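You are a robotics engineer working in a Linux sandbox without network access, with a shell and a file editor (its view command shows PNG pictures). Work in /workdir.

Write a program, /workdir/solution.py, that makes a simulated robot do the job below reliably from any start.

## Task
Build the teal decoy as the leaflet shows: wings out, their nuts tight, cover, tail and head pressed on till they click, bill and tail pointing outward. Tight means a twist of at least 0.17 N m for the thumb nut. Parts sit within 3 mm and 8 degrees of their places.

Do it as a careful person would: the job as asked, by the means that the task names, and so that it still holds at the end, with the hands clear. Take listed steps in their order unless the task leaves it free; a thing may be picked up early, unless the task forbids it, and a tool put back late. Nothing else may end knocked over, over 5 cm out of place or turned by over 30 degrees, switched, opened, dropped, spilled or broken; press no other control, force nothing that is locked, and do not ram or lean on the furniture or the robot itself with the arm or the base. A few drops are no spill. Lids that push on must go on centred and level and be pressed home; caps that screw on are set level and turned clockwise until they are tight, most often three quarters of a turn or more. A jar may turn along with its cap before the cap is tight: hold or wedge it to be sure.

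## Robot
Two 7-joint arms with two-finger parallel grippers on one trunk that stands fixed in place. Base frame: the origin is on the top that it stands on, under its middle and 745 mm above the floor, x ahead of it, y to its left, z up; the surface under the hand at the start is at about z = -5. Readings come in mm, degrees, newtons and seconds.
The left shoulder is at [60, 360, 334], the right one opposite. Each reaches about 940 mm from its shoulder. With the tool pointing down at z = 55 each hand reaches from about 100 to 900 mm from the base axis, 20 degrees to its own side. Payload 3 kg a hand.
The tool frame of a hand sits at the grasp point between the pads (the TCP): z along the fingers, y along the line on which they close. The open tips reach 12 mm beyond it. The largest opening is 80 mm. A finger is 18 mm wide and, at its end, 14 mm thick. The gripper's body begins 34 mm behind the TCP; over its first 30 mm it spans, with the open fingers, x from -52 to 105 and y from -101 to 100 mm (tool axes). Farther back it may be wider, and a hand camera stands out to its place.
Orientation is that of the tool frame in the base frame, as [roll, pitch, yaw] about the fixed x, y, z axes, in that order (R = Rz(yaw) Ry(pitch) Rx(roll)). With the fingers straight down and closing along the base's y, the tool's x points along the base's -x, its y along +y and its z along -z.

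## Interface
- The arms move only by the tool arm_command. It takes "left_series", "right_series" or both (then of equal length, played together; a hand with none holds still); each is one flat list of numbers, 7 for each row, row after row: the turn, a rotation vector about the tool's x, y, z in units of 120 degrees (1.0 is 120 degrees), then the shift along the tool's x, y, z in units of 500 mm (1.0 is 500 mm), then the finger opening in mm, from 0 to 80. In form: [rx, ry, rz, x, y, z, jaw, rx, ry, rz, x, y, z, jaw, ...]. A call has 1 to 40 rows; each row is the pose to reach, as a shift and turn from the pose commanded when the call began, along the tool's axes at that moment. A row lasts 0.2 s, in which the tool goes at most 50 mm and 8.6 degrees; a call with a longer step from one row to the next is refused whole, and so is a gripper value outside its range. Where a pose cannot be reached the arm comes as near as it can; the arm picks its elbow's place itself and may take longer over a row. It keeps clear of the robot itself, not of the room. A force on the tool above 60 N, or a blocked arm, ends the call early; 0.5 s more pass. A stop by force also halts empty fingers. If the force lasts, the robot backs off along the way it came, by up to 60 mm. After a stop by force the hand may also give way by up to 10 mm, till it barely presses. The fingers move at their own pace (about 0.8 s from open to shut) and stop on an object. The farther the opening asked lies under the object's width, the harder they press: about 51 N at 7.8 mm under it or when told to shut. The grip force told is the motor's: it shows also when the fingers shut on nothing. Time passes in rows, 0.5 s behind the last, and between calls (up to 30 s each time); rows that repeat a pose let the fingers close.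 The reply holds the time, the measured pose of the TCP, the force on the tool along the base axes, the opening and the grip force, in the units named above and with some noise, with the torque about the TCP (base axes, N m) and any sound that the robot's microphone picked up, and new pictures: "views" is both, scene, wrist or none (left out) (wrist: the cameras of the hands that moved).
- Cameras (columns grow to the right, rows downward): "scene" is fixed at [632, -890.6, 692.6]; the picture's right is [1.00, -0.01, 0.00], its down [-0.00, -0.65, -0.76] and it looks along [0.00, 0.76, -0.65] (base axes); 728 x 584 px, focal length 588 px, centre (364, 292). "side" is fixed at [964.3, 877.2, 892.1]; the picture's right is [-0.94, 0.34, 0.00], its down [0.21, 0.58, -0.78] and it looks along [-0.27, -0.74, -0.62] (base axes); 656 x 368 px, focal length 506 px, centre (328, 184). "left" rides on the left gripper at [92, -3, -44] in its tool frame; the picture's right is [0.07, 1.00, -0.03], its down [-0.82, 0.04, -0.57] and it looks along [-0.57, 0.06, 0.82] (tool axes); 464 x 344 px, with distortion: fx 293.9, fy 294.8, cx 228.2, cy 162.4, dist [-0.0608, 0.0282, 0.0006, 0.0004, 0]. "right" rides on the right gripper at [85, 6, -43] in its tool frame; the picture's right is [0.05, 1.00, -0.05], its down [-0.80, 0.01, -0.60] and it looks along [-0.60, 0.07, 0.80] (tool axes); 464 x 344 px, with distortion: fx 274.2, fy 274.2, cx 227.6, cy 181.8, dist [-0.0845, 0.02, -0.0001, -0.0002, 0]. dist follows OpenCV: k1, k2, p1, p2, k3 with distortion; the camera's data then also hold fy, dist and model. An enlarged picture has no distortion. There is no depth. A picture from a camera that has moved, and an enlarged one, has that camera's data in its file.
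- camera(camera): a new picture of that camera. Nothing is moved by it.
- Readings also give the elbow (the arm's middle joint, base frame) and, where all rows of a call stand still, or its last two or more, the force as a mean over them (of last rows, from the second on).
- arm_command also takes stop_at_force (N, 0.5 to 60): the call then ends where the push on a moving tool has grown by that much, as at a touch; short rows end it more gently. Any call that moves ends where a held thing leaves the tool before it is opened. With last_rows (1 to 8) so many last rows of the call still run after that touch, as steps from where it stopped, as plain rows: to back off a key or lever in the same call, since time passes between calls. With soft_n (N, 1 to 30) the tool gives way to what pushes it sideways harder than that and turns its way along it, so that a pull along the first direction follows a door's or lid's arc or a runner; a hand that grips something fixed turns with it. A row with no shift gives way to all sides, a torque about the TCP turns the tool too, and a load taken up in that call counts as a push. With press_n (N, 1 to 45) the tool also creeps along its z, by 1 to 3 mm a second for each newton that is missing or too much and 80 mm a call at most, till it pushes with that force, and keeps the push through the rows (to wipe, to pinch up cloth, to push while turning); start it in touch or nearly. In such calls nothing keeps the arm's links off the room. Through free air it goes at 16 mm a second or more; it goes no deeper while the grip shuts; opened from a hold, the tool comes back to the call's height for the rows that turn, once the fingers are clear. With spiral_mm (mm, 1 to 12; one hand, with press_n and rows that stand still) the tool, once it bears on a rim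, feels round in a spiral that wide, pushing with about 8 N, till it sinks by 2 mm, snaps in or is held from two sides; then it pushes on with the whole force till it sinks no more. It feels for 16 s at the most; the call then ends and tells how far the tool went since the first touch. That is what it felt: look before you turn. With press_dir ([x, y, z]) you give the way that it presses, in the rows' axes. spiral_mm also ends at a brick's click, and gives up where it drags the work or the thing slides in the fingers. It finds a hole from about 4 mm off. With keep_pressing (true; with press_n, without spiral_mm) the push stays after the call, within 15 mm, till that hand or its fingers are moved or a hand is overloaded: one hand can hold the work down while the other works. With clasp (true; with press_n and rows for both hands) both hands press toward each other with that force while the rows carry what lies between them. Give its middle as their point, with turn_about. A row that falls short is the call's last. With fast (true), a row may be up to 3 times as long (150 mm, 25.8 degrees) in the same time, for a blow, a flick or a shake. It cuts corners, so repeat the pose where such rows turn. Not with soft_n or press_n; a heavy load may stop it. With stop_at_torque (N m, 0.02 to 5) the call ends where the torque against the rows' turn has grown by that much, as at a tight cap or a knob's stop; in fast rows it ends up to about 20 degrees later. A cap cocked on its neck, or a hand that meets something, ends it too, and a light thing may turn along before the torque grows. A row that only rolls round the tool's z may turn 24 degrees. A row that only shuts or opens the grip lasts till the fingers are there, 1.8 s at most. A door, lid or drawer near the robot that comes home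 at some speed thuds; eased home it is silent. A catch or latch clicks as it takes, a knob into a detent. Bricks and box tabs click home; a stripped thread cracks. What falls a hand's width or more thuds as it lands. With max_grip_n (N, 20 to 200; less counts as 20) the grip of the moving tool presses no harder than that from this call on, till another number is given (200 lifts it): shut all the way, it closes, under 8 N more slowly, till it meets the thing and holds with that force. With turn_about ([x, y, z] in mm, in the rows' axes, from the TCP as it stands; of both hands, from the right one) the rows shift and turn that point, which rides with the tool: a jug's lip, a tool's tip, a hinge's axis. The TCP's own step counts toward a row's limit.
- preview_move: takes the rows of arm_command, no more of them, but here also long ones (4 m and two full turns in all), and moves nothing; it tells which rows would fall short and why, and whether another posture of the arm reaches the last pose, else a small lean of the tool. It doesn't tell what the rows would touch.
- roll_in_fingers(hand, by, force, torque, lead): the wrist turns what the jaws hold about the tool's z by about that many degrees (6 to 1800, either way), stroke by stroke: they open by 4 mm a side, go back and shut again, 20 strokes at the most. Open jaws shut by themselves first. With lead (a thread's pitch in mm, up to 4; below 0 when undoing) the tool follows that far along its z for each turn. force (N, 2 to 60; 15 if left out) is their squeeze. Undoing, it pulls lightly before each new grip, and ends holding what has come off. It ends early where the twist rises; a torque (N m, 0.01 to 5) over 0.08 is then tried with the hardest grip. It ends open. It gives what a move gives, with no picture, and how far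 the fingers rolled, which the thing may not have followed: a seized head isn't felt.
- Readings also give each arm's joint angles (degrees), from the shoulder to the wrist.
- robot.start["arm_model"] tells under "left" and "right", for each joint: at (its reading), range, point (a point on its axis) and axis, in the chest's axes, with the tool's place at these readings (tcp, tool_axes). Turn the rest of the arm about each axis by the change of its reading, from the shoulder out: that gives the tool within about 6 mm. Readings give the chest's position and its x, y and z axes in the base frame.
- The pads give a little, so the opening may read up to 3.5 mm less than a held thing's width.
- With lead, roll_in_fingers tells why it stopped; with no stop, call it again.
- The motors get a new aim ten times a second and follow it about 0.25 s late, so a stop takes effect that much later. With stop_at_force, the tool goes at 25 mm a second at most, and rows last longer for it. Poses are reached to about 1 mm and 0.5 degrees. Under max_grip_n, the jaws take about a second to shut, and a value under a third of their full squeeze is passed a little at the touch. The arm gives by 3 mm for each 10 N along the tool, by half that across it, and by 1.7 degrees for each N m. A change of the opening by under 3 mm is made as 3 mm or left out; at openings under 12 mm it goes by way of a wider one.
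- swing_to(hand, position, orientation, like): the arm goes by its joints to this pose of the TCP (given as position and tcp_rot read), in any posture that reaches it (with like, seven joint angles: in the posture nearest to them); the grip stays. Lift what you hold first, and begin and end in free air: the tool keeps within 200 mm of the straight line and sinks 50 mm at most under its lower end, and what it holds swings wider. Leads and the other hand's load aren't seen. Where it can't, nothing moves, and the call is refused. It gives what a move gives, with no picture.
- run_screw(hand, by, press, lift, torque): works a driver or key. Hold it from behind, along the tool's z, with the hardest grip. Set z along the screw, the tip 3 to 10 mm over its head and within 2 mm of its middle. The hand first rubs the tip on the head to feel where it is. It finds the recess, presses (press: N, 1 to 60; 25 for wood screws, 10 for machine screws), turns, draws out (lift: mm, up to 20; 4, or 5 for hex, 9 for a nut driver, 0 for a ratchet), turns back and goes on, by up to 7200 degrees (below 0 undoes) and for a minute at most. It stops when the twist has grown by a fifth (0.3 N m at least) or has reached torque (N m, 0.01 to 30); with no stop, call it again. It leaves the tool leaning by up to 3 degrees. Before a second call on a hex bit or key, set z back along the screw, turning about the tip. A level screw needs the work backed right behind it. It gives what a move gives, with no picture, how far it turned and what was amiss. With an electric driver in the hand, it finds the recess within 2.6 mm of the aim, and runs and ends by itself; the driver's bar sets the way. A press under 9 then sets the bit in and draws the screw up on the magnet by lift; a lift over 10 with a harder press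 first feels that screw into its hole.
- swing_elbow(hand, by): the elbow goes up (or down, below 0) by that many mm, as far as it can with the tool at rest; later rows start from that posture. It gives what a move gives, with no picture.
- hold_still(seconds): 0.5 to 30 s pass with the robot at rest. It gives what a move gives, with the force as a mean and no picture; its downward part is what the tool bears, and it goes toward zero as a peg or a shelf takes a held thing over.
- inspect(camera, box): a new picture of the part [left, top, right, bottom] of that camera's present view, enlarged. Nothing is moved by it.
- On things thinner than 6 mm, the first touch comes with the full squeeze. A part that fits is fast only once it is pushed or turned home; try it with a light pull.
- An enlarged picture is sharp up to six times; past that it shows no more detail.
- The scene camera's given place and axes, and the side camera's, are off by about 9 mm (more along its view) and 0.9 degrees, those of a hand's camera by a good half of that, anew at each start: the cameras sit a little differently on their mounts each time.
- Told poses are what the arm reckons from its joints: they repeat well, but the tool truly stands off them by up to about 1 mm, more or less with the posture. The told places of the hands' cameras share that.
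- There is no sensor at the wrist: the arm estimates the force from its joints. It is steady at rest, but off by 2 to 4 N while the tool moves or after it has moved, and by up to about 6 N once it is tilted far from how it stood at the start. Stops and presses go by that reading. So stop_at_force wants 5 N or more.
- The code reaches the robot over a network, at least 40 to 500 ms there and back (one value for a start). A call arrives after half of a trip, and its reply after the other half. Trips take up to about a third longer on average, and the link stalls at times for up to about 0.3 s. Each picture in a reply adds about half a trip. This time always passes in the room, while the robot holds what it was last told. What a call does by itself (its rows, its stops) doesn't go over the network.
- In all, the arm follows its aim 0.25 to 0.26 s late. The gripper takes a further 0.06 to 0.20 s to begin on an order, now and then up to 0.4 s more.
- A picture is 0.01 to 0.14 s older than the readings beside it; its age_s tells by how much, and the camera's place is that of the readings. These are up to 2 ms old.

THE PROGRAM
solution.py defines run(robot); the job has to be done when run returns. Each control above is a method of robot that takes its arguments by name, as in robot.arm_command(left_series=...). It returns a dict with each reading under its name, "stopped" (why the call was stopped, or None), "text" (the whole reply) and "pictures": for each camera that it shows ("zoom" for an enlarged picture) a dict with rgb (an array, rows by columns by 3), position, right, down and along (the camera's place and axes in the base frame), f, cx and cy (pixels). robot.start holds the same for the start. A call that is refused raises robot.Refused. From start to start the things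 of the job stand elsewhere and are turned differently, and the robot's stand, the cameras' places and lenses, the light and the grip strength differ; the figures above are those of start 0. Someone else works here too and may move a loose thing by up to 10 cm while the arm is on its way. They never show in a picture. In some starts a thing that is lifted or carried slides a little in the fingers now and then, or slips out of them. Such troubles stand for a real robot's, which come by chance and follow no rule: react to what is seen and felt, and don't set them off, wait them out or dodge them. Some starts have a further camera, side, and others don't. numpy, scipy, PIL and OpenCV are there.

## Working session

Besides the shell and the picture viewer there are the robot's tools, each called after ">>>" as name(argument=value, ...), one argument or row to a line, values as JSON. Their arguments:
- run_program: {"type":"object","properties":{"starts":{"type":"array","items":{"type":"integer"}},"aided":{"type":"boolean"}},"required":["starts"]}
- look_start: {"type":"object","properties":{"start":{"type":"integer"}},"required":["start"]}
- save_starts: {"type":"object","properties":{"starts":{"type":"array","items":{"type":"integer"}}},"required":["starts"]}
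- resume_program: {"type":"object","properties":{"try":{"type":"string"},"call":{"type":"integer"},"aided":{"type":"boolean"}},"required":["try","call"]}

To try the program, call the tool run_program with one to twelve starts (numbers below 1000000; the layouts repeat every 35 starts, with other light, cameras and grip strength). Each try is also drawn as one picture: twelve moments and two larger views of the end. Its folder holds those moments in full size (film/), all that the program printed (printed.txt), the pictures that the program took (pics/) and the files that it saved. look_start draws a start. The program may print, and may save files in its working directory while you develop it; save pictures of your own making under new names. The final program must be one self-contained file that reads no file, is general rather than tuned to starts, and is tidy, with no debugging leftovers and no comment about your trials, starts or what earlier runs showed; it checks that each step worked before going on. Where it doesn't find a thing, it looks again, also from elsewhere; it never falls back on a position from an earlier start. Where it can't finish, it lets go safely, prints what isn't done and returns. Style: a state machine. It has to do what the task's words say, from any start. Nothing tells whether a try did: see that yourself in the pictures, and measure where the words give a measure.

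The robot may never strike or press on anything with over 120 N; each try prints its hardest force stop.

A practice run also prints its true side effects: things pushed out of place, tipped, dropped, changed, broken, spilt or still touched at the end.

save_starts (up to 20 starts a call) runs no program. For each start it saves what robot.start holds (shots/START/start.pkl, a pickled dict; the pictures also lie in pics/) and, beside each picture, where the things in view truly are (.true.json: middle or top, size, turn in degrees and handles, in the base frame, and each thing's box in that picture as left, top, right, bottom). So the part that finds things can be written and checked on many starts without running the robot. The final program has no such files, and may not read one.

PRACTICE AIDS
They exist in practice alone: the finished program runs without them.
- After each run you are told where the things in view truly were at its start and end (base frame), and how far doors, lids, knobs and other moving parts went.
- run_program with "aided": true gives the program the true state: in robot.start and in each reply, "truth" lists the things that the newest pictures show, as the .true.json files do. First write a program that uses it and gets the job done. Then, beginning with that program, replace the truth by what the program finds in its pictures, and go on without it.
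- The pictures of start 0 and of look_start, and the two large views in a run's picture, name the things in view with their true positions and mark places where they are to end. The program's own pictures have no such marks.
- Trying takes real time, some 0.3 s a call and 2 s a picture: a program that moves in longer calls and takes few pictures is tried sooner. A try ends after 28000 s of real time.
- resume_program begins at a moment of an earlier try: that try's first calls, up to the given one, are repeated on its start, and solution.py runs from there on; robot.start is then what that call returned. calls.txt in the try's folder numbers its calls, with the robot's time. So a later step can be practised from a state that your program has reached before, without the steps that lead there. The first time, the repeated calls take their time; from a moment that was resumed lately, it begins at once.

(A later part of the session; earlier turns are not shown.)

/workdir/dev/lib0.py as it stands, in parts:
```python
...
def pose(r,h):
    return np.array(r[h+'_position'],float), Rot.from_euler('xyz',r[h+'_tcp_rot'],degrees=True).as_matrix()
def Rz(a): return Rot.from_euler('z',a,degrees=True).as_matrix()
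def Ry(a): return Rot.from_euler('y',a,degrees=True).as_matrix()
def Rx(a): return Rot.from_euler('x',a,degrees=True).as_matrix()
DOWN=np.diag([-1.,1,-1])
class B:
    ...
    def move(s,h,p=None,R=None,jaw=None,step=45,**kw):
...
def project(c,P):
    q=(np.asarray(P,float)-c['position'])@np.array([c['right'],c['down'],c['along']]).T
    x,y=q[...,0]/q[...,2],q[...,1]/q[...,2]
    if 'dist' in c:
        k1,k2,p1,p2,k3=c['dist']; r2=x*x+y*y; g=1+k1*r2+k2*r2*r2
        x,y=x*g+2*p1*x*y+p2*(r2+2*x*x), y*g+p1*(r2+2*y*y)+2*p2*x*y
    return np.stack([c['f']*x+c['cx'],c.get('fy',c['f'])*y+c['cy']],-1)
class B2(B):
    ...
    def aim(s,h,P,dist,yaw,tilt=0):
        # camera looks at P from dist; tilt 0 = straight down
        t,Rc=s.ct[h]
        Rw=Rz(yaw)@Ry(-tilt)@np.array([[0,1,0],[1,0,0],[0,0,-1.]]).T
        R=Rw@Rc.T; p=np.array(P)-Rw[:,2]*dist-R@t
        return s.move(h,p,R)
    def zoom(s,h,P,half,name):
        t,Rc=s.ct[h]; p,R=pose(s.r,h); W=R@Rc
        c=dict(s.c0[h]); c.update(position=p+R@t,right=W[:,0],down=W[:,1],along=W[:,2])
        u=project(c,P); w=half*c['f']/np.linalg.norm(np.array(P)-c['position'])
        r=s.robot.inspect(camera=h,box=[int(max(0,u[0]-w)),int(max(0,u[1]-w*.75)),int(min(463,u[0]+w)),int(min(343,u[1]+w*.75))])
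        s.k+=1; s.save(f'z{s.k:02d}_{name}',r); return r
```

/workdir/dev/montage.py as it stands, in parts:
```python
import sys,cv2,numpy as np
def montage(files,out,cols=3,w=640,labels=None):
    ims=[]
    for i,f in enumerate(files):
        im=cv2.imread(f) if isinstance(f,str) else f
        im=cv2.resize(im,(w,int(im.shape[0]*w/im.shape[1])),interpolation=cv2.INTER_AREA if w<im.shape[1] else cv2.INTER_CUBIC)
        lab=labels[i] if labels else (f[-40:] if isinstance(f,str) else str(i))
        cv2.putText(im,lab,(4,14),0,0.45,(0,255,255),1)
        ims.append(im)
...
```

View /workdir/tmp/m1.png

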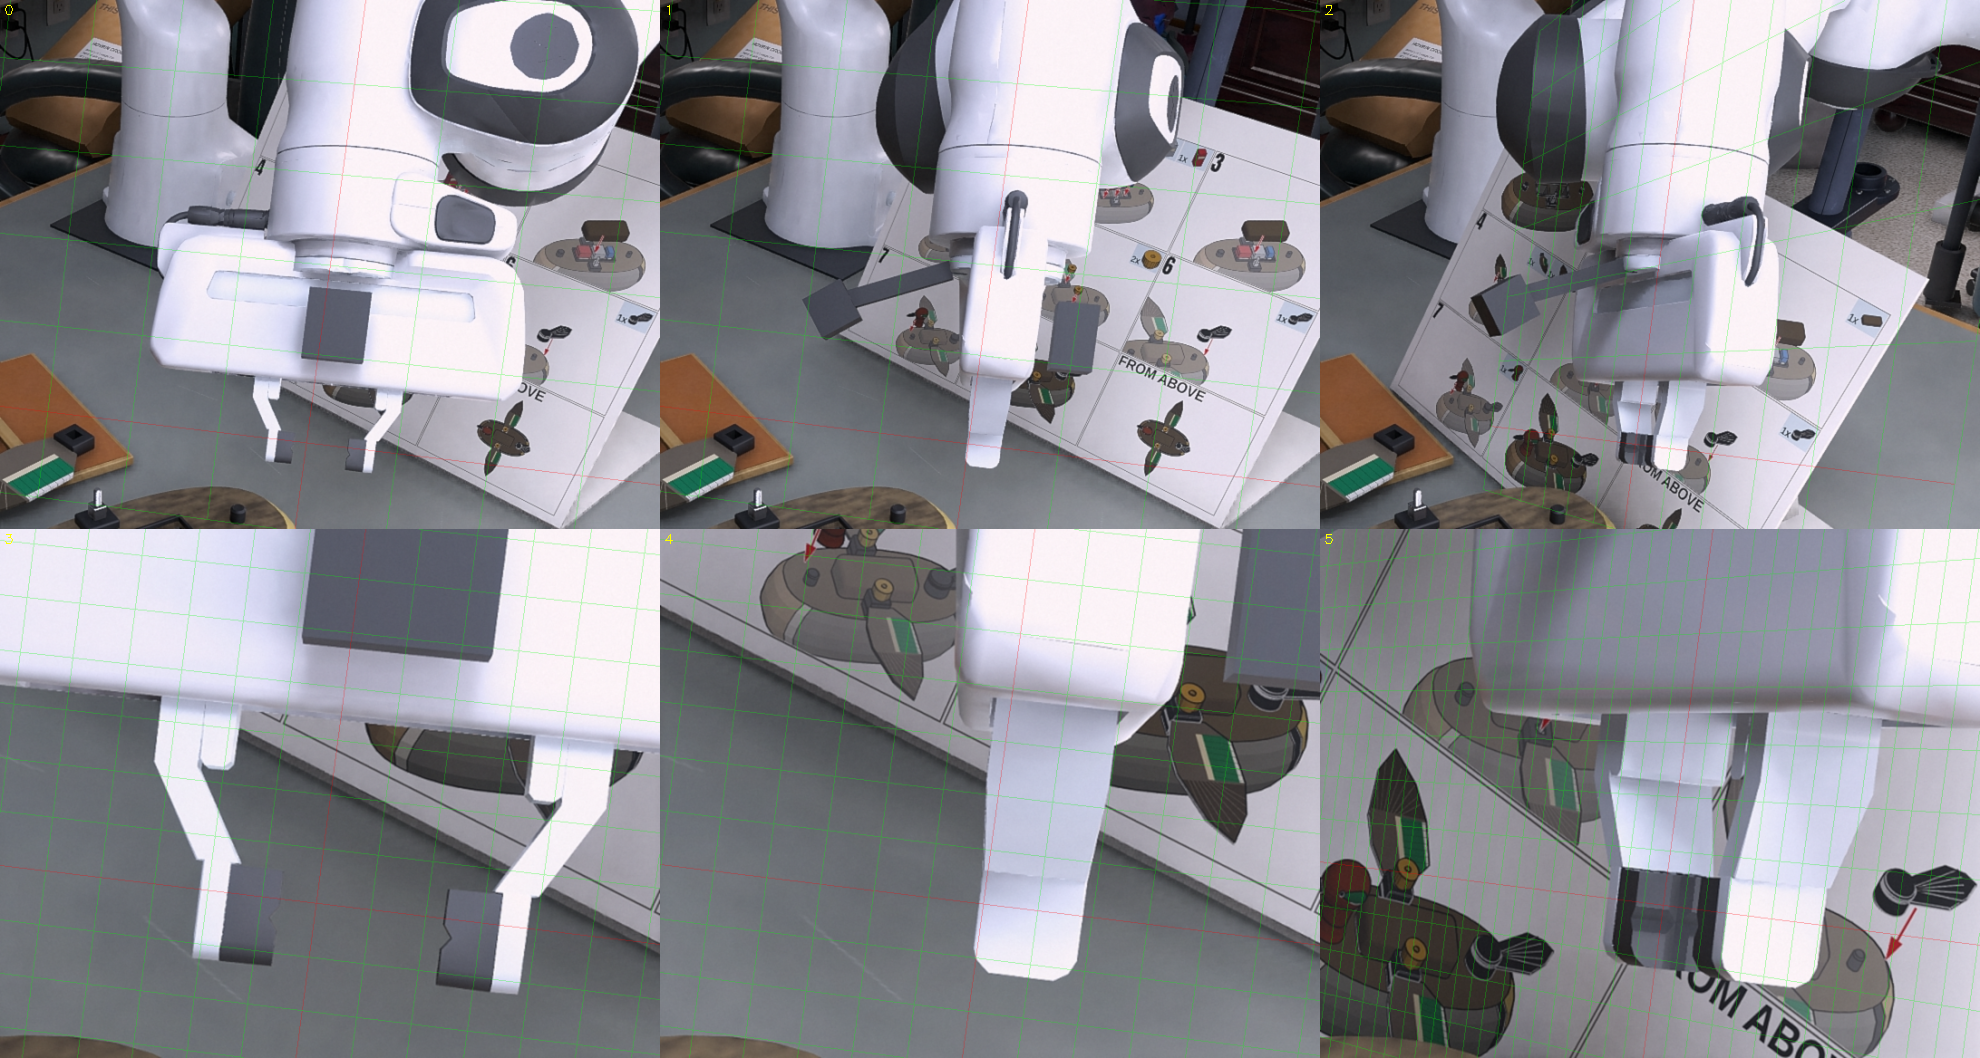

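View /workdir/tmp/m2.png

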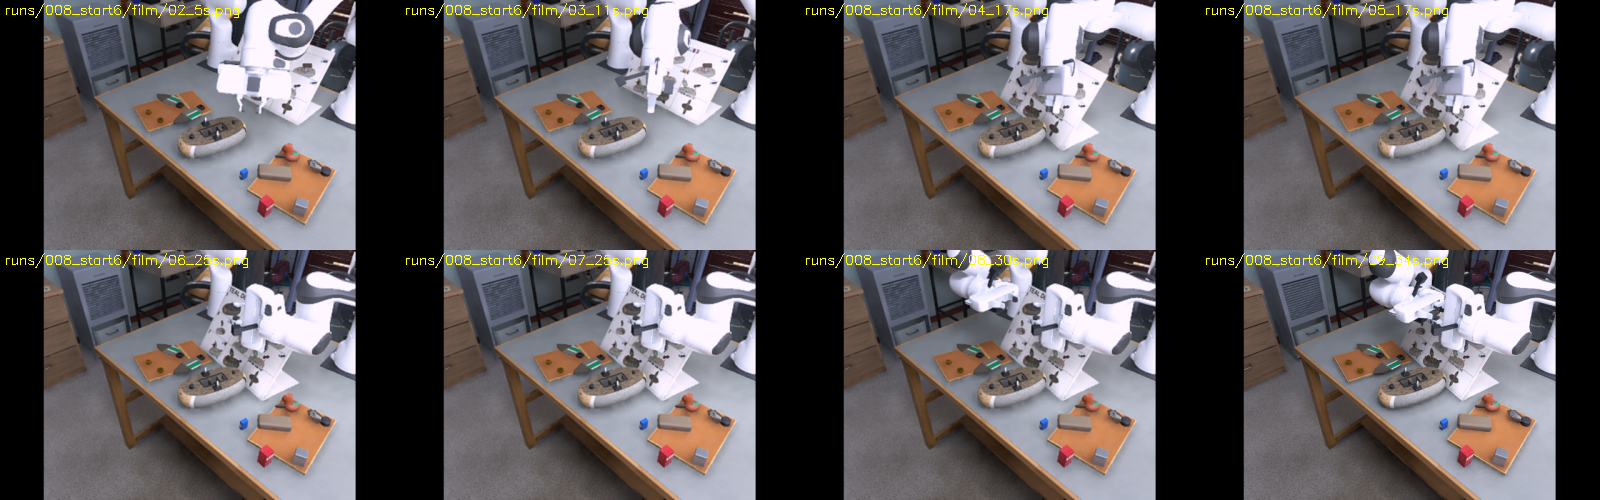

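```bash
cd /workdir && cat > dev/logwrap.py <<'E'


# ---- development wrapper ----
import pickle as _pickle, time as _time
class _Log:
    def __init__(s, robot):
        s._r = robot; s.start = robot.start; s.Refused = robot.Refused
        s._f = open('log.pkl', 'wb'); s.n = 0; s._put('start', {}, robot.start)
    def _put(s, name, kw, r):
        import cv2
        q = dict(r); q['pictures'] = {k: dict(v, rgb=cv2.imencode('.png', v['rgb'])[1]) for k, v in r.get('pictures', {}).items()}
        _pickle.dump((name, kw, q), s._f); s._f.flush()
    def __getattr__(s, name):
        def call(**kw):
            r = getattr(s._r, name)(**kw); s.n += 1; s._put(name, kw, r); return r
        return call
_run = run
def run(robot):
    global LOG
    LOG = _Log(robot); t = _time.time()
    try:
        _run(LOG)
    finally:
        print('real time %.0f cpu %.0f calls %d' % (_time.time() - t, _time.process_time(), LOG.n))
E
cat > dev/logs.py <<'E'
import pickle,cv2,glob
def load(run,pics=True):
    if isinstance(run,int): run=glob.glob(f'/workdir/runs/{run:03d}_*')[0]
    out=[]
    with open(run+'/log.pkl','rb') as f:
        while True:
            try: n,kw,r=pickle.load(f)
            except EOFError: break
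            if pics:
                for v in r.get('pictures',{}).values(): v['rgb']=cv2.imdecode(v['rgb'],1)
            out.append((n,kw,r))
    return out
E
cat dev/lib0.py > solution.py; cat >> solution.py <<'E'
def run(robot):
    b=B2(robot); rng=np.random.default_rng(0)
    for h,sg in (('left',1),('right',-1)):
        b.move('left',[450,560,450],DOWN); b.move('right',[450,-560,450],DOWN)
        for i in range(22):
            p=[rng.uniform(430,720),sg*rng.uniform(0,450),rng.uniform(220,350)]
            b.move(h,p,Rx(rng.uniform(-25,25))@Ry(rng.uniform(-25,25))@Rz(rng.uniform(-90,40)*(1 if h=='right' else -1)*-1)@DOWN)
    print(b.r['text'])
E
cat dev/logwrap.py >> solution.py
```

```text
(no output)
```

>>> run_program(
  starts=[6],
  aided=true,
)

```text
start 6: the program ran to its end; ended at 137 s after 48 calls; force stops 0; side effects: none; picture: runs/009_start6/film.png
truly, at the start (base frame, mm): teal decoy body middle [588.0, 41.0, 46.0], turned 160.0 degrees; decoy battery pack middle [710.0, 342.0, 25.0], turned -11.0 degrees; wing motor middle [653.0, 417.0, 32.0], turned 18.0 degrees; remote receiver middle [646.0, 222.0, 15.0], turned -103.0 degrees; decoy wing middle [513.0, -282.0, 12.0], turned -175.0 degrees; decoy wing middle [537.0, -133.0, 15.0], turned 83.0 degrees; back cover middle [578.0, 293.0, 22.0], turned 124.0 degrees; thumb nut middle [642.0, -190.0, 16.0], turned 27.0 degrees; thumb nut middle [638.0, -270.0, 16.0], turned -129.0 degrees; decoy tail middle [468.0, 389.0, 25.0], turned -75.0 degrees; decoy head middle [488.0, 285.0, 28.0], turned 147.0 degrees; wing board middle [544.0, -226.0, 6.0], turned 70.0 degrees; orange parts board middle [553.0, 349.0, 4.0], turned 93.0 degrees
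truly, at the end (base frame, mm): teal decoy body middle [588.0, 41.0, 46.0], turned 160.0 degrees; decoy battery pack middle [710.0, 342.0, 25.0], turned -11.0 degrees; wing motor middle [653.0, 417.0, 32.0], turned 18.0 degrees; remote receiver middle [646.0, 222.0, 15.0], turned -103.0 degrees; decoy wing middle [513.0, -282.0, 12.0], turned -175.0 degrees; decoy wing middle [537.0, -133.0, 15.0], turned 83.0 degrees; back cover middle [578.0, 293.0, 22.0], turned 124.0 degrees; thumb nut middle [642.0, -190.0, 16.0], turned 27.0 degrees; thumb nut middle [638.0, -270.0, 16.0], turned -129.0 degrees; decoy tail middle [468.0, 389.0, 25.0], turned -75.0 degrees; decoy head middle [488.0, 285.0, 28.0], turned 147.0 degrees; wing board middle [544.0, -226.0, 6.0], turned 70.0 degrees
time_s: 136.5
left_position: [449.2, 559.7, 447.9]
left_tcp_rot: [-179.8, 0.1, -180.0]
left_ft_force: [-0.2, 0.5, 1.4]
left_wrist_torque: [0.0, 0.12, 0.05]
left_width: 80.1
left_finger_force: 0.0
left_joint angles: [-18.2, -22.5, -7.6, 124.8, -2.8, 77.5, -24.6]
left_elbow: [14.0, 356.1, 657.0]
right_position: [635.3, -354.5, 322.5]
right_tcp_rot: [171.7, -14.7, -119.6]
right_ft_force: [0.0, 0.8, 0.7]
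right_wrist_torque: [0.0, 0.15, 0.13]
right_width: 80.1
right_finger_force: 0.0
right_joint angles: [17.3, 14.8, -15.8, 99.1, -4.2, 81.5, -56.7]
right_elbow: [217.0, -334.8, 619.1]
right joints allow a turn about the tool's z of: [180.0, -150.0]
chest position: [-0.2, -0.1, 334.1]
chest axes: [[1.0, 0.0, 0.0], [0.0, 1.0, 0.0], [0.0, 0.0, 1.0]]
real time 82 cpu 1 calls 48
```

```bash
cd /workdir && cat > dev/iktest.py <<'E'
from lib0 import *
from logs import load
np.set_printoptions(precision=1,suppress=True,linewidth=200)
L=load(9,False)
def fk(m,q):
    R=np.eye(3);t=np.zeros(3);A=[];P=[]
    for a,p,d in zip(np.array(m['axis']),np.array(m['point']),np.radians(q-np.array(m['at']))):
        A.append(R@a);P.append(R@p+t)
        r=Rot.from_rotvec(a*d).as_matrix(); t=t+R@(p-r@p); R=R@r
    p=R@m['tcp']+t; A=np.array(A);P=np.array(P)
    return p+[0,0,334],R@np.array(m['tool_axes']).T,np.vstack([np.cross(A,p-P).T/1000,A.T])
for i in range(1,len(L)):
    h='left' if 'left_series' in L[i][1] else 'right'; m=L[0][2]['arm_model'][h]
    q=np.array(L[i-1][2][h+'_joint angles']); q1=np.array(L[i][2][h+'_joint angles'])
    p0,R0,_=fk(m,q); p1,R1,_=fk(m,q1); pm,Rm=pose(L[i][2],h)
    rv=Rot.from_matrix(R0.T@R1).as_rotvec()
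    for f in np.linspace(0,1,20)[1:]:
        for k in range(3):
            p,R,J=fk(m,q); e=np.r_[(p0+f*(p1-p0)-p)/1000,Rot.from_matrix(R0@Rot.from_rotvec(rv*f).as_matrix()@R.T).as_rotvec()]
            q=q+np.degrees(np.linalg.pinv(J)@e)
    if i%2: print(h,len(L[i][1][h+'_series'])//7,'%.1f'%(L[i][2]['time_s']-L[i-1][2]['time_s']),q1,q-q1,pm-p1,L[i][2][h+'_ft_force'])
E
python3 dev/iktest.py
```

```text
left 6 2.7 [ -9.3 -22.9 -14.9 124.1  -5.9  78.2 -21.9] [ 0.1 -0.  -0.1 -0.  -0.   0.   0. ] [-0.2 -0.3 -0.2] [0.3, 1.4, 0.8]
left 12 4.0 [  9.3  21.5   7.2 106.1  27.1  64.6  27.4] [ 0.2 -0.  -0.2 -0.   0.1  0.  -0.1] [-0.2 -0.5 -0.2] [-2.4, 0.8, 0.4]
left 9 3.4 [14.5 38.7 13.5 65.7 13.5 86.1  1.3] [-0.  0.  0.  0. -0. -0.  0.] [ 0.2 -0.2  0.2] [-2.4, -0.1, 1.2]
left 6 2.9 [ 14.7  17.   11.9  92.4 -20.2  91.   26.4] [ 0.1 -0.  -0.1  0.   0.  -0.  -0. ] [-0.2 -0.   0.3] [0.2, -0.5, 1.6]
left 6 2.8 [-11.6  -4.1   4.9 121.1   7.4  67.4 -57.9] [-0.3 -0.   0.3 -0.   0.   0.  -0. ] [-0.2 -0.1  0. ] [-1.7, 0.2, 1.4]
left 11 3.1 [ -3.2 -14.   -3.8 133.2   9.7  81.2 -94.2] [-0.8  0.   0.8 -0.   0.1  0.  -0.1] [-0.1 -0.3 -0.3] [0.8, 1.2, 2.1]
left 11 3.8 [ 11.2   6.7  19.5 128.3 -16.9  39.7  40.1] [-0.5  0.   0.5 -0.  -0.1  0.   0.1] [-0.4 -0.8 -0.2] [-1.7, 0.8, 0.5]
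left 3 1.5 [ -8.   -0.9  -0.8 125.5   3.1  62.1  28.9] [ 0.1 -0.  -0.1  0.  -0.  -0.   0. ] [-0.1 -0.2 -0.5] [-1.7, 0.2, 2.2]
left 5 2.7 [ -0.9 -14.5   8.8 143.  -33.9  38.7  33.6] [ 2.7  0.1 -2.6 -0.1 -0.9  0.4  0.6] [-0.   0.1 -0.1] [1.4, -0.5, -0.5]
left 13 3.5 [ -6.8 -23.3   1.9 143.6 -17.8  58.7 -56.2] [-1.2 -0.   1.1  0.   0.5 -0.1 -0.4] [-0.1  0.4  0.3] [-0.5, 1.2, 0.8]
left 16 4.1 [  -7.8  -19.     2.1  143.1   23.7   71.8 -107.3] [ 1.4  0.  -1.3  0.  -0.4 -0.2  0.3] [ 0.2 -0.1  0.1] [-0.3, -0.2, 1.4]
left 6 2.2 [  4.9 -14.7  15.8 135.4  -4.1  48.2 -35.8] [-0.4 -0.   0.4  0.   0.1 -0.  -0.1] [-0.2 -0.3 -0. ] [-0.5, 1.2, 1.7]
left 13 4.2 [-18.3 -22.5  -7.5 124.8  -2.8  77.5 -24.6] [-1.1  0.1  1.   0.   0.4 -0.  -0.3] [-0.1 -0.3  0.3] [-0.2, 1.8, 1.2]
right 10 3.1 [12.5 25.3 -2.4 92.3 -0.6 78.8  2.6] [ 0.5  0.  -0.6  0.   0.2 -0.  -0.2] [-0.2  1.1 -0.6] [0.0, 0.3, 1.0]
right 12 3.3 [ -6.7  -1.6  -2.8 138.4  24.2  43.8  -8.3] [ 0.1 -0.  -0.1  0.  -0.  -0.   0. ] [-0.5 -0.3 -0.6] [-0.9, 2.2, -0.9]
right 7 2.5 [ 15.5  37.5  24.   67.3 -35.4  87.4   5.5] [-0.5  0.1  0.8 -0.  -0.5  0.2  0.2] [ 0.  -0.3 -0. ] [-0.2, -0.3, 0.4]
right 11 3.1 [ -4.   14.9  12.6 113.9  29.6  42.4 -77.6] [ 0.2 -0.  -0.3 -0.   0.1  0.  -0.1] [-0.3  0.4 -0.3] [-0.6, 1.6, -0.9]
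right 10 2.9 [  8.1  30.9  13.4  88.8   5.1  68.3 -51.3] [ 0.4 -0.  -0.5 -0.   0.2  0.  -0.1] [ 0.3 -0.1  0.6] [0.4, 2.0, 0.8]
right 9 3.4 [ -2.3   0.9  35.2 122.5 -18.7  35.6  57.4] [-1.5  0.   1.5 -0.  -0.   0.   0. ] [-0.5  0.5 -0.1] [-0.4, 1.2, -0.1]
right 10 2.8 [ -6.    2.1  22.3 114.4 -23.   71.   32. ] [-1.  0.  1. -0. -0.  0.  0.] [-0.5 -0.1 -0.6] [0.3, -0.5, -0.1]
right 7 2.3 [ 10.   30.4  -2.3  73.2  16.2  96.1 -69.4] [ 0.3  0.  -0.4 -0.   0.2  0.  -0.1] [-0.3  0.8  0.4] [-0.2, 3.4, 0.9]
right 11 3.8 [ 18.3  11.4   3.4 106.5  -2.5  63.3  35.6] [ 0.3 -0.  -0.4  0.   0.1 -0.  -0.1] [-0.2  0.1  0.2] [-0.9, 2.2, -0.6]
right 7 2.3 [  6.6 -10.6 -14.5 128.9  -5.5  77.2 -17.2] [ 0.7 -0.  -0.6 -0.  -0.1  0.   0.1] [-0.1  0.2 -0.6] [0.2, 1.4, 0.4]
right 6 2.1 [ 10.   36.4 -12.1  71.2   3.1  92.3 -79.4] [ 0.5  0.1 -0.7 -0.   0.4  0.  -0.2] [-0.2  0.3 -0. ] [0.1, 0.8, 1.0]
```

```bash
cd /workdir && cat dev/lib0.py > solution.py; cat >> solution.py <<'E'
def run(robot):
    b=B2(robot); b.save=lambda name,r: print('PIC',robot.n,name)
    T=robot.start['truth']
    body=[t for t in T if 'body' in t['name']][0]
    for h,sg in (('left',1),('right',-1)):
        b.move('left',[450,560,450],DOWN); b.move('right',[450,-560,450],DOWN)
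        c=np.array(body['centre']); c[2]=body['foot_top_z'][1]-25
        for yaw,tilt,d in [(0,0,200),(70,35,220),(-20,58,250),(-100,35,200),(-170,35,220),(-70,10,280)]:
            b.aim(h,c,d,yaw*sg,tilt); b.zoom(h,c,150,h+'_body'); b.zoom(h,c,75,h+'_body')
        views=[(45,35,200),(-60,58,240),(-165,35,200),(-30,0,200)]
        for i,t in enumerate(T):
            n=t['name']; c=np.array(t['centre'])
            if 'board' in n or 'body' in n or 'shirt' in n or 'leaf' in n or c[1]*sg<0: continue
            half=max(t['size'])*0.72+10
            for yaw,tilt,d in views:
                b.aim(h,c,d,yaw*sg,tilt); b.zoom(h,c,half,f'{h}_{n.split()[-1]}_{i}')
E
cat dev/logwrap.py >> solution.py
```

```text
(no output)
```

>>> run_program(
  starts=[6,12,7],
  aided=true,
)

```text
start 6: the program ran to its end; ended at 244 s after 120 calls; force stops 0; side effects: none; picture: runs/010_start6/film.png
truly, at the start (base frame, mm): teal decoy body middle [588.0, 41.0, 46.0], turned 160.0 degrees; decoy battery pack middle [710.0, 342.0, 25.0], turned -11.0 degrees; wing motor middle [653.0, 417.0, 32.0], turned 18.0 degrees; remote receiver middle [646.0, 222.0, 15.0], turned -103.0 degrees; decoy wing middle [513.0, -282.0, 12.0], turned -175.0 degrees; decoy wing middle [537.0, -133.0, 15.0], turned 83.0 degrees; back cover middle [578.0, 293.0, 22.0], turned 124.0 degrees; thumb nut middle [642.0, -190.0, 16.0], turned 27.0 degrees; thumb nut middle [638.0, -270.0, 16.0], turned -129.0 degrees; decoy tail middle [468.0, 389.0, 25.0], turned -75.0 degrees; decoy head middle [488.0, 285.0, 28.0], turned 147.0 degrees; wing board middle [544.0, -226.0, 6.0], turned 70.0 degrees; orange parts board middle [553.0, 349.0, 4.0], turned 93.0 degrees
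truly, at the end (base frame, mm): teal decoy body middle [588.0, 41.0, 46.0], turned 160.0 degrees; decoy battery pack middle [710.0, 342.0, 25.0], turned -11.0 degrees; wing motor middle [653.0, 417.0, 32.0], turned 18.0 degrees; remote receiver middle [646.0, 222.0, 15.0], turned -103.0 degrees; decoy wing middle [513.0, -282.0, 12.0], turned -175.0 degrees; decoy wing middle [537.0, -133.0, 15.0], turned 83.0 degrees; back cover middle [578.0, 293.0, 22.0], turned 124.0 degrees; thumb nut middle [642.0, -190.0, 16.0], turned 27.0 degrees; thumb nut middle [638.0, -270.0, 16.0], turned -129.0 degrees; decoy tail middle [468.0, 389.0, 25.0], turned -75.0 degrees; decoy head middle [488.0, 285.0, 28.0], turned 147.0 degrees; wing board middle [544.0, -226.0, 6.0], turned 70.0 degrees
PIC 4 z01_left_body
PIC 5 z02_left_body
PIC 7 z03_left_body
PIC 8 z04_left_body
PIC 10 z05_left_body
PIC 11 z06_left_body
PIC 13 z07_left_body
PIC 14 z08_left_body
PIC 16 z09_left_body
PIC 17 z10_left_body
PIC 19 z11_left_body
PIC 20 z12_left_body
PIC 22 z13_left_pack_1
PIC 24 z14_left_pack_1
PIC 26 z15_left_pack_1
PIC 28 z16_left_pack_1
PIC 30 z17_left_motor_2
PIC 32 z18_left_motor_2
PIC 34 z19_left_motor_2
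PIC 36 z20_left_motor_2
PIC 38 z21_left_receiver_3
PIC 40 z22_left_receiver_3
PIC 42 z23_left_receiver_3
PIC 44 z24_left_receiver_3
PIC 46 z25_left_cover_6
PIC 48 z26_left_cover_6
PIC 50 z27_left_cover_6
PIC 52 z28_left_cover_6
PIC 54 z29_left_tail_9
PIC 56 z30_left_tail_9
PIC 58 z31_left_tail_9
PIC 60 z32_left_tail_9
PIC 62 z33_left_head_10
PIC 64 z34_left_head_10
PIC 66 z35_left_head_10
PIC 68 z36_left_head_10
PIC 72 z37_right_body
PIC 73 z38_right_body
PIC 75 z39_right_body
PIC 76 z40_right_body
PIC 78 z41_right_body
PIC 79 z42_right_body
PIC 81 z43_right_body
PIC 82 z44_right_body
PIC 84 z45_right_body
PIC 85 z46_right_body
PIC 87 z47_right_body
PIC 88 z48_right_body
PIC 90 z49_right_wing_4
PIC 92 z50_right_wing_4
PIC 94 z51_right_wing_4
PIC 96 z52_right_wing_4
PIC 98 z53_right_wing_5
PIC 100 z54_right_wing_5
PIC 102 z55_right_wing_5
PIC 104 z56_right_wing_5
PIC 106 z57_right_nut_7
PIC 108 z58_right_nut_7
PIC 110 z59_right_nut_7
PIC 112 z60_right_nut_7
PIC 114 z61_right_nut_8
PIC 116 z62_right_nut_8
PIC 118 z63_right_nut_8
PIC 120 z64_right_nut_8
real time 168 cpu 2 calls 120

start 12: the program ran to its end; ended at 223 s after 120 calls; force stops 0; side effects: none; picture: runs/010_start12/film.png
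truly, at the start (base frame, mm): teal decoy body middle [590.0, 81.0, 49.0], turned 96.0 degrees; decoy battery pack middle [640.0, 303.0, 40.0], turned 65.0 degrees; wing motor middle [547.0, 443.0, 35.0], turned -153.0 degrees; remote receiver middle [689.0, 391.0, 18.0], turned 167.0 degrees; decoy wing middle [619.0, -297.0, 13.0], turned -161.0 degrees; decoy wing middle [563.0, -136.0, 18.0], turned -87.0 degrees; back cover middle [558.0, 342.0, 24.0], turned -42.0 degrees; thumb nut middle [723.0, -159.0, 18.0], turned -100.0 degrees; thumb nut middle [738.0, -320.0, 12.0], turned 7.0 degrees; decoy tail middle [443.0, 396.0, 27.0], turned 155.0 degrees; decoy head middle [475.0, 314.0, 44.0], turned 89.0 degrees; orange parts board middle [548.0, 364.0, 6.0], turned 99.0 degrees; wing board middle [607.0, -206.0, 8.0], turned 98.0 degrees
truly, at the end (base frame, mm): teal decoy body middle [590.0, 81.0, 49.0], turned 96.0 degrees; decoy battery pack middle [640.0, 303.0, 40.0], turned 65.0 degrees; wing motor middle [547.0, 443.0, 35.0], turned -153.0 degrees; remote receiver middle [689.0, 391.0, 18.0], turned 167.0 degrees; decoy wing middle [619.0, -297.0, 13.0], turned -161.0 degrees; decoy wing middle [563.0, -136.0, 18.0], turned -87.0 degrees; back cover middle [558.0, 342.0, 24.0], turned -42.0 degrees; thumb nut middle [723.0, -159.0, 18.0], turned -100.0 degrees; thumb nut middle [738.0, -320.0, 12.0], turned 7.0 degrees; decoy tail middle [443.0, 396.0, 27.0], turned 155.0 degrees; decoy head middle [475.0, 314.0, 44.0], turned 89.0 degrees; wing board middle [607.0, -206.0, 8.0], turned 98.0 degrees
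PIC 4 z01_left_body
PIC 5 z02_left_body
PIC 7 z03_left_body
PIC 8 z04_left_body
PIC 10 z05_left_body
PIC 11 z06_left_body
PIC 13 z07_left_body
PIC 14 z08_left_body
PIC 16 z09_left_body
PIC 17 z10_left_body
PIC 19 z11_left_body
PIC 20 z12_left_body
PIC 22 z13_left_pack_1
PIC 24 z14_left_pack_1
PIC 26 z15_left_pack_1
PIC 28 z16_left_pack_1
PIC 30 z17_left_motor_2
PIC 32 z18_left_motor_2
PIC 34 z19_left_motor_2
PIC 36 z20_left_motor_2
PIC 38 z21_left_receiver_3
PIC 40 z22_left_receiver_3
PIC 42 z23_left_receiver_3
PIC 44 z24_left_receiver_3
PIC 46 z25_left_cover_6
PIC 48 z26_left_cover_6
PIC 50 z27_left_cover_6
PIC 52 z28_left_cover_6
PIC 54 z29_left_tail_9
PIC 56 z30_left_tail_9
PIC 58 z31_left_tail_9
PIC 60 z32_left_tail_9
PIC 62 z33_left_head_10
PIC 64 z34_left_head_10
PIC 66 z35_left_head_10
PIC 68 z36_left_head_10
PIC 72 z37_right_body
PIC 73 z38_right_body
PIC 75 z39_right_body
PIC 76 z40_right_body
PIC 78 z41_right_body
PIC 79 z42_right_body
PIC 81 z43_right_body
PIC 82 z44_right_body
PIC 84 z45_right_body
PIC 85 z46_right_body
PIC 87 z47_right_body
PIC 88 z48_right_body
PIC 90 z49_right_wing_4
PIC 92 z50_right_wing_4
PIC 94 z51_right_wing_4
PIC 96 z52_right_wing_4
PIC 98 z53_right_wing_5
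PIC 100 z54_right_wing_5
PIC 102 z55_right_wing_5
PIC 104 z56_right_wing_5
PIC 106 z57_right_nut_7
PIC 108 z58_right_nut_7
PIC 110 z59_right_nut_7
PIC 112 z60_right_nut_7
PIC 114 z61_right_nut_8
PIC 116 z62_right_nut_8
PIC 118 z63_right_nut_8
PIC 120 z64_right_nut_8
real time 160 cpu 2 calls 120

start 7: the program ran to its end; ended at 213 s after 120 calls; force stops 0; side effects: none; picture: runs/010_start7/film.png
truly, at the start (base frame, mm): teal decoy body middle [602.0, -20.0, 44.0], turned 19.0 degrees; decoy battery pack middle [629.0, 192.0, 35.0], turned 80.0 degrees; wing motor middle [675.0, 326.0, 29.0], turned 118.0 degrees; remote receiver middle [581.0, 355.0, 25.0], turned 165.0 degrees; decoy wing middle [546.0, -305.0, 15.0], turned -80.0 degrees; decoy wing middle [573.0, -199.0, 14.0], turned 70.0 degrees; back cover middle [514.0, 144.0, 14.0], turned 11.0 degrees; thumb nut middle [754.0, -247.0, 3.0], turned 166.0 degrees; thumb nut middle [666.0, -297.0, 15.0], turned -1.0 degrees; decoy tail middle [456.0, 312.0, 22.0], turned 58.0 degrees; decoy head middle [467.0, 236.0, 25.0], turned -17.0 degrees; orange parts board middle [548.0, 269.0, 1.0], turned 80.0 degrees; wing board middle [583.0, -268.0, 5.0], turned 83.0 degrees
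truly, at the end (base frame, mm): teal decoy body middle [602.0, -20.0, 44.0], turned 19.0 degrees; decoy battery pack middle [629.0, 192.0, 35.0], turned 80.0 degrees; wing motor middle [675.0, 326.0, 29.0], turned 118.0 degrees; remote receiver middle [581.0, 355.0, 25.0], turned 165.0 degrees; decoy wing middle [546.0, -305.0, 15.0], turned -80.0 degrees; decoy wing middle [573.0, -199.0, 14.0], turned 70.0 degrees; back cover middle [514.0, 144.0, 14.0], turned 11.0 degrees; thumb nut middle [754.0, -247.0, 3.0], turned 166.0 degrees; thumb nut middle [666.0, -297.0, 15.0], turned -1.0 degrees; decoy tail middle [456.0, 312.0, 22.0], turned 58.0 degrees; decoy head middle [467.0, 236.0, 25.0], turned -17.0 degrees; wing board middle [583.0, -268.0, 5.0], turned 83.0 degrees; orange t-shirt middle [477.0, 679.0, 23.0], its own corners (two of the hem, then the upper outer ends) [[532.0, 555.0, -3.0], [487.0, 778.0, -3.0], [386.0, 667.0, -1.0], [440.0, 599.0, -4.0]], the middle of its top edge [398.0, 698.0, 8.0], 18% lying open
PIC 4 z01_left_body
PIC 5 z02_left_body
PIC 7 z03_left_body
PIC 8 z04_left_body
PIC 10 z05_left_body
PIC 11 z06_left_body
PIC 13 z07_left_body
PIC 14 z08_left_body
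PIC 16 z09_left_body
PIC 17 z10_left_body
PIC 19 z11_left_body
PIC 20 z12_left_body
PIC 22 z13_left_pack_1
PIC 24 z14_left_pack_1
PIC 26 z15_left_pack_1
PIC 28 z16_left_pack_1
PIC 30 z17_left_motor_2
PIC 32 z18_left_motor_2
PIC 34 z19_left_motor_2
PIC 36 z20_left_motor_2
PIC 38 z21_left_receiver_3
PIC 40 z22_left_receiver_3
PIC 42 z23_left_receiver_3
PIC 44 z24_left_receiver_3
PIC 46 z25_left_cover_6
PIC 48 z26_left_cover_6
PIC 50 z27_left_cover_6
PIC 52 z28_left_cover_6
PIC 54 z29_left_tail_9
PIC 56 z30_left_tail_9
PIC 58 z31_left_tail_9
PIC 60 z32_left_tail_9
PIC 62 z33_left_head_10
PIC 64 z34_left_head_10
PIC 66 z35_left_head_10
PIC 68 z36_left_head_10
PIC 72 z37_right_body
PIC 73 z38_right_body
PIC 75 z39_right_body
PIC 76 z40_right_body
PIC 78 z41_right_body
PIC 79 z42_right_body
PIC 81 z43_right_body
PIC 82 z44_right_body
PIC 84 z45_right_body
PIC 85 z46_right_body
PIC 87 z47_right_body
PIC 88 z48_right_body
PIC 90 z49_right_wing_4
PIC 92 z50_right_wing_4
PIC 94 z51_right_wing_4
PIC 96 z52_right_wing_4
PIC 98 z53_right_wing_5
PIC 100 z54_right_wing_5
PIC 102 z55_right_wing_5
PIC 104 z56_right_wing_5
PIC 106 z57_right_nut_7
PIC 108 z58_right_nut_7
PIC 110 z59_right_nut_7
PIC 112 z60_right_nut_7
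PIC 114 z61_right_nut_8
PIC 116 z62_right_nut_8
PIC 118 z63_right_nut_8
PIC 120 z64_right_nut_8
real time 153 cpu 2 calls 120
```

```bash
ls /workdir/runs
```

```text
002_start1
004_start6
005_start6
006_start6
007_start6
008_start6
009_start6
010_start12
010_start6
010_start7
```

```bash
cd /workdir && python3 - <<'E'
s=open('dev/logwrap.py').read()
s=s.replace("    try:\n        _run(LOG)\n    finally:\n","    import sys\n    out = sys.stdout; sys.stdout = open('out.txt', 'w', buffering=1)\n    try:\n        _run(LOG)\n    finally:\n        sys.stdout = out\n        print(''.join(open('out.txt').readlines()[-2:])[-400:], end='')\n")
open('dev/logwrap.py','w').write(s)
E
cat > dev/data.py <<'E'
from logs import load
import numpy as np,collections,cv2
def dataset(run):
    L=load(run); G=collections.defaultdict(list)
    for l in open(run+'/printed.txt'):
        if l.startswith('PIC'):
            _,n,name=l.split(); c=L[int(n)][2]['pictures']['zoom']; G[name[4:]].append(c)
    return L[0][2],G
def rectify(c,o,ex,ey,xr,yr,res=0.2,grid=5):
    from lib0 import project
    xs=np.arange(xr[0],xr[1],res); ys=np.arange(yr[1],yr[0],-res)
    P=o+xs[None,:,None]*ex+ys[:,None,None]*ey
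    u=project(c,P).astype(np.float32)
    im=cv2.remap(c['rgb'][...,::-1].copy(),u[...,0]-.5,u[...,1]-.5,cv2.INTER_CUBIC)
    im=(255*(im/255.)**0.65).astype(np.uint8); ov=im.copy()
    for x in np.arange(np.ceil(xr[0]/grid)*grid,xr[1],grid):
        i=int(round((x-xr[0])/res)); cv2.line(ov,(i,0),(i,9999),(0,0,255) if x%(2*grid)==0 else (0,255,0))
    for y in np.arange(np.ceil(yr[0]/grid)*grid,yr[1],grid):
        i=int(round((yr[1]-y)/res)); cv2.line(ov,(0,i),(9999,i),(0,0,255) if y%(2*grid)==0 else (0,255,0))
    im=cv2.addWeighted(im,.78,ov,.22,0)
    for x in np.arange(np.ceil(xr[0]/grid/2)*grid*2,xr[1],grid*2): cv2.putText(im,'%d'%x,(int((x-xr[0])/res)-8,12),0,.4,(0,255,255))
    for y in np.arange(np.ceil(yr[0]/grid/2)*grid*2,yr[1],grid*2): cv2.putText(im,'%d'%y,(0,int((yr[1]-y)/res)+4),0,.4,(0,255,255))
    return im
E
cat > dev/t1.py <<'E'
from data import *
from lib0 import *
S,G=dataset('runs/010_start6')
b=S['truth'][0]; R=Rz(b['yaw']); o=np.array(b['centre']); o[2]=-3+62
im=rectify(G['left_body'][0],o,R[:,0],R[:,1],(-145,145),(-72,72),0.18)
c=G['right_body'][5]
im2=rectify(G['left_body'][1],o,R[:,0],R[:,1],(-65,65),(-60,60),0.18)
print(c['position'],R[:,1])
# side view through the nearer post
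c=G['left_body'][7]; sg=np.sign((c['position']-o)@R[:,1])
im3=rectify(c,o+sg*R[:,1]*40-[0,0,62],R[:,0],np.array([0,0,1.]),(-40,40),(0,120),0.18)
row=np.hstack([im2,im3]); row=np.pad(row,((0,0),(0,im.shape[1]-row.shape[1]),(0,0)))
cv2.imwrite('tmp/m1.png',np.vstack([im,row]))
E
python3 dev/t1.py
```

```text
[388.4 -31.4 201.8] [-0.34202014 -0.93969262  0.        ]
```

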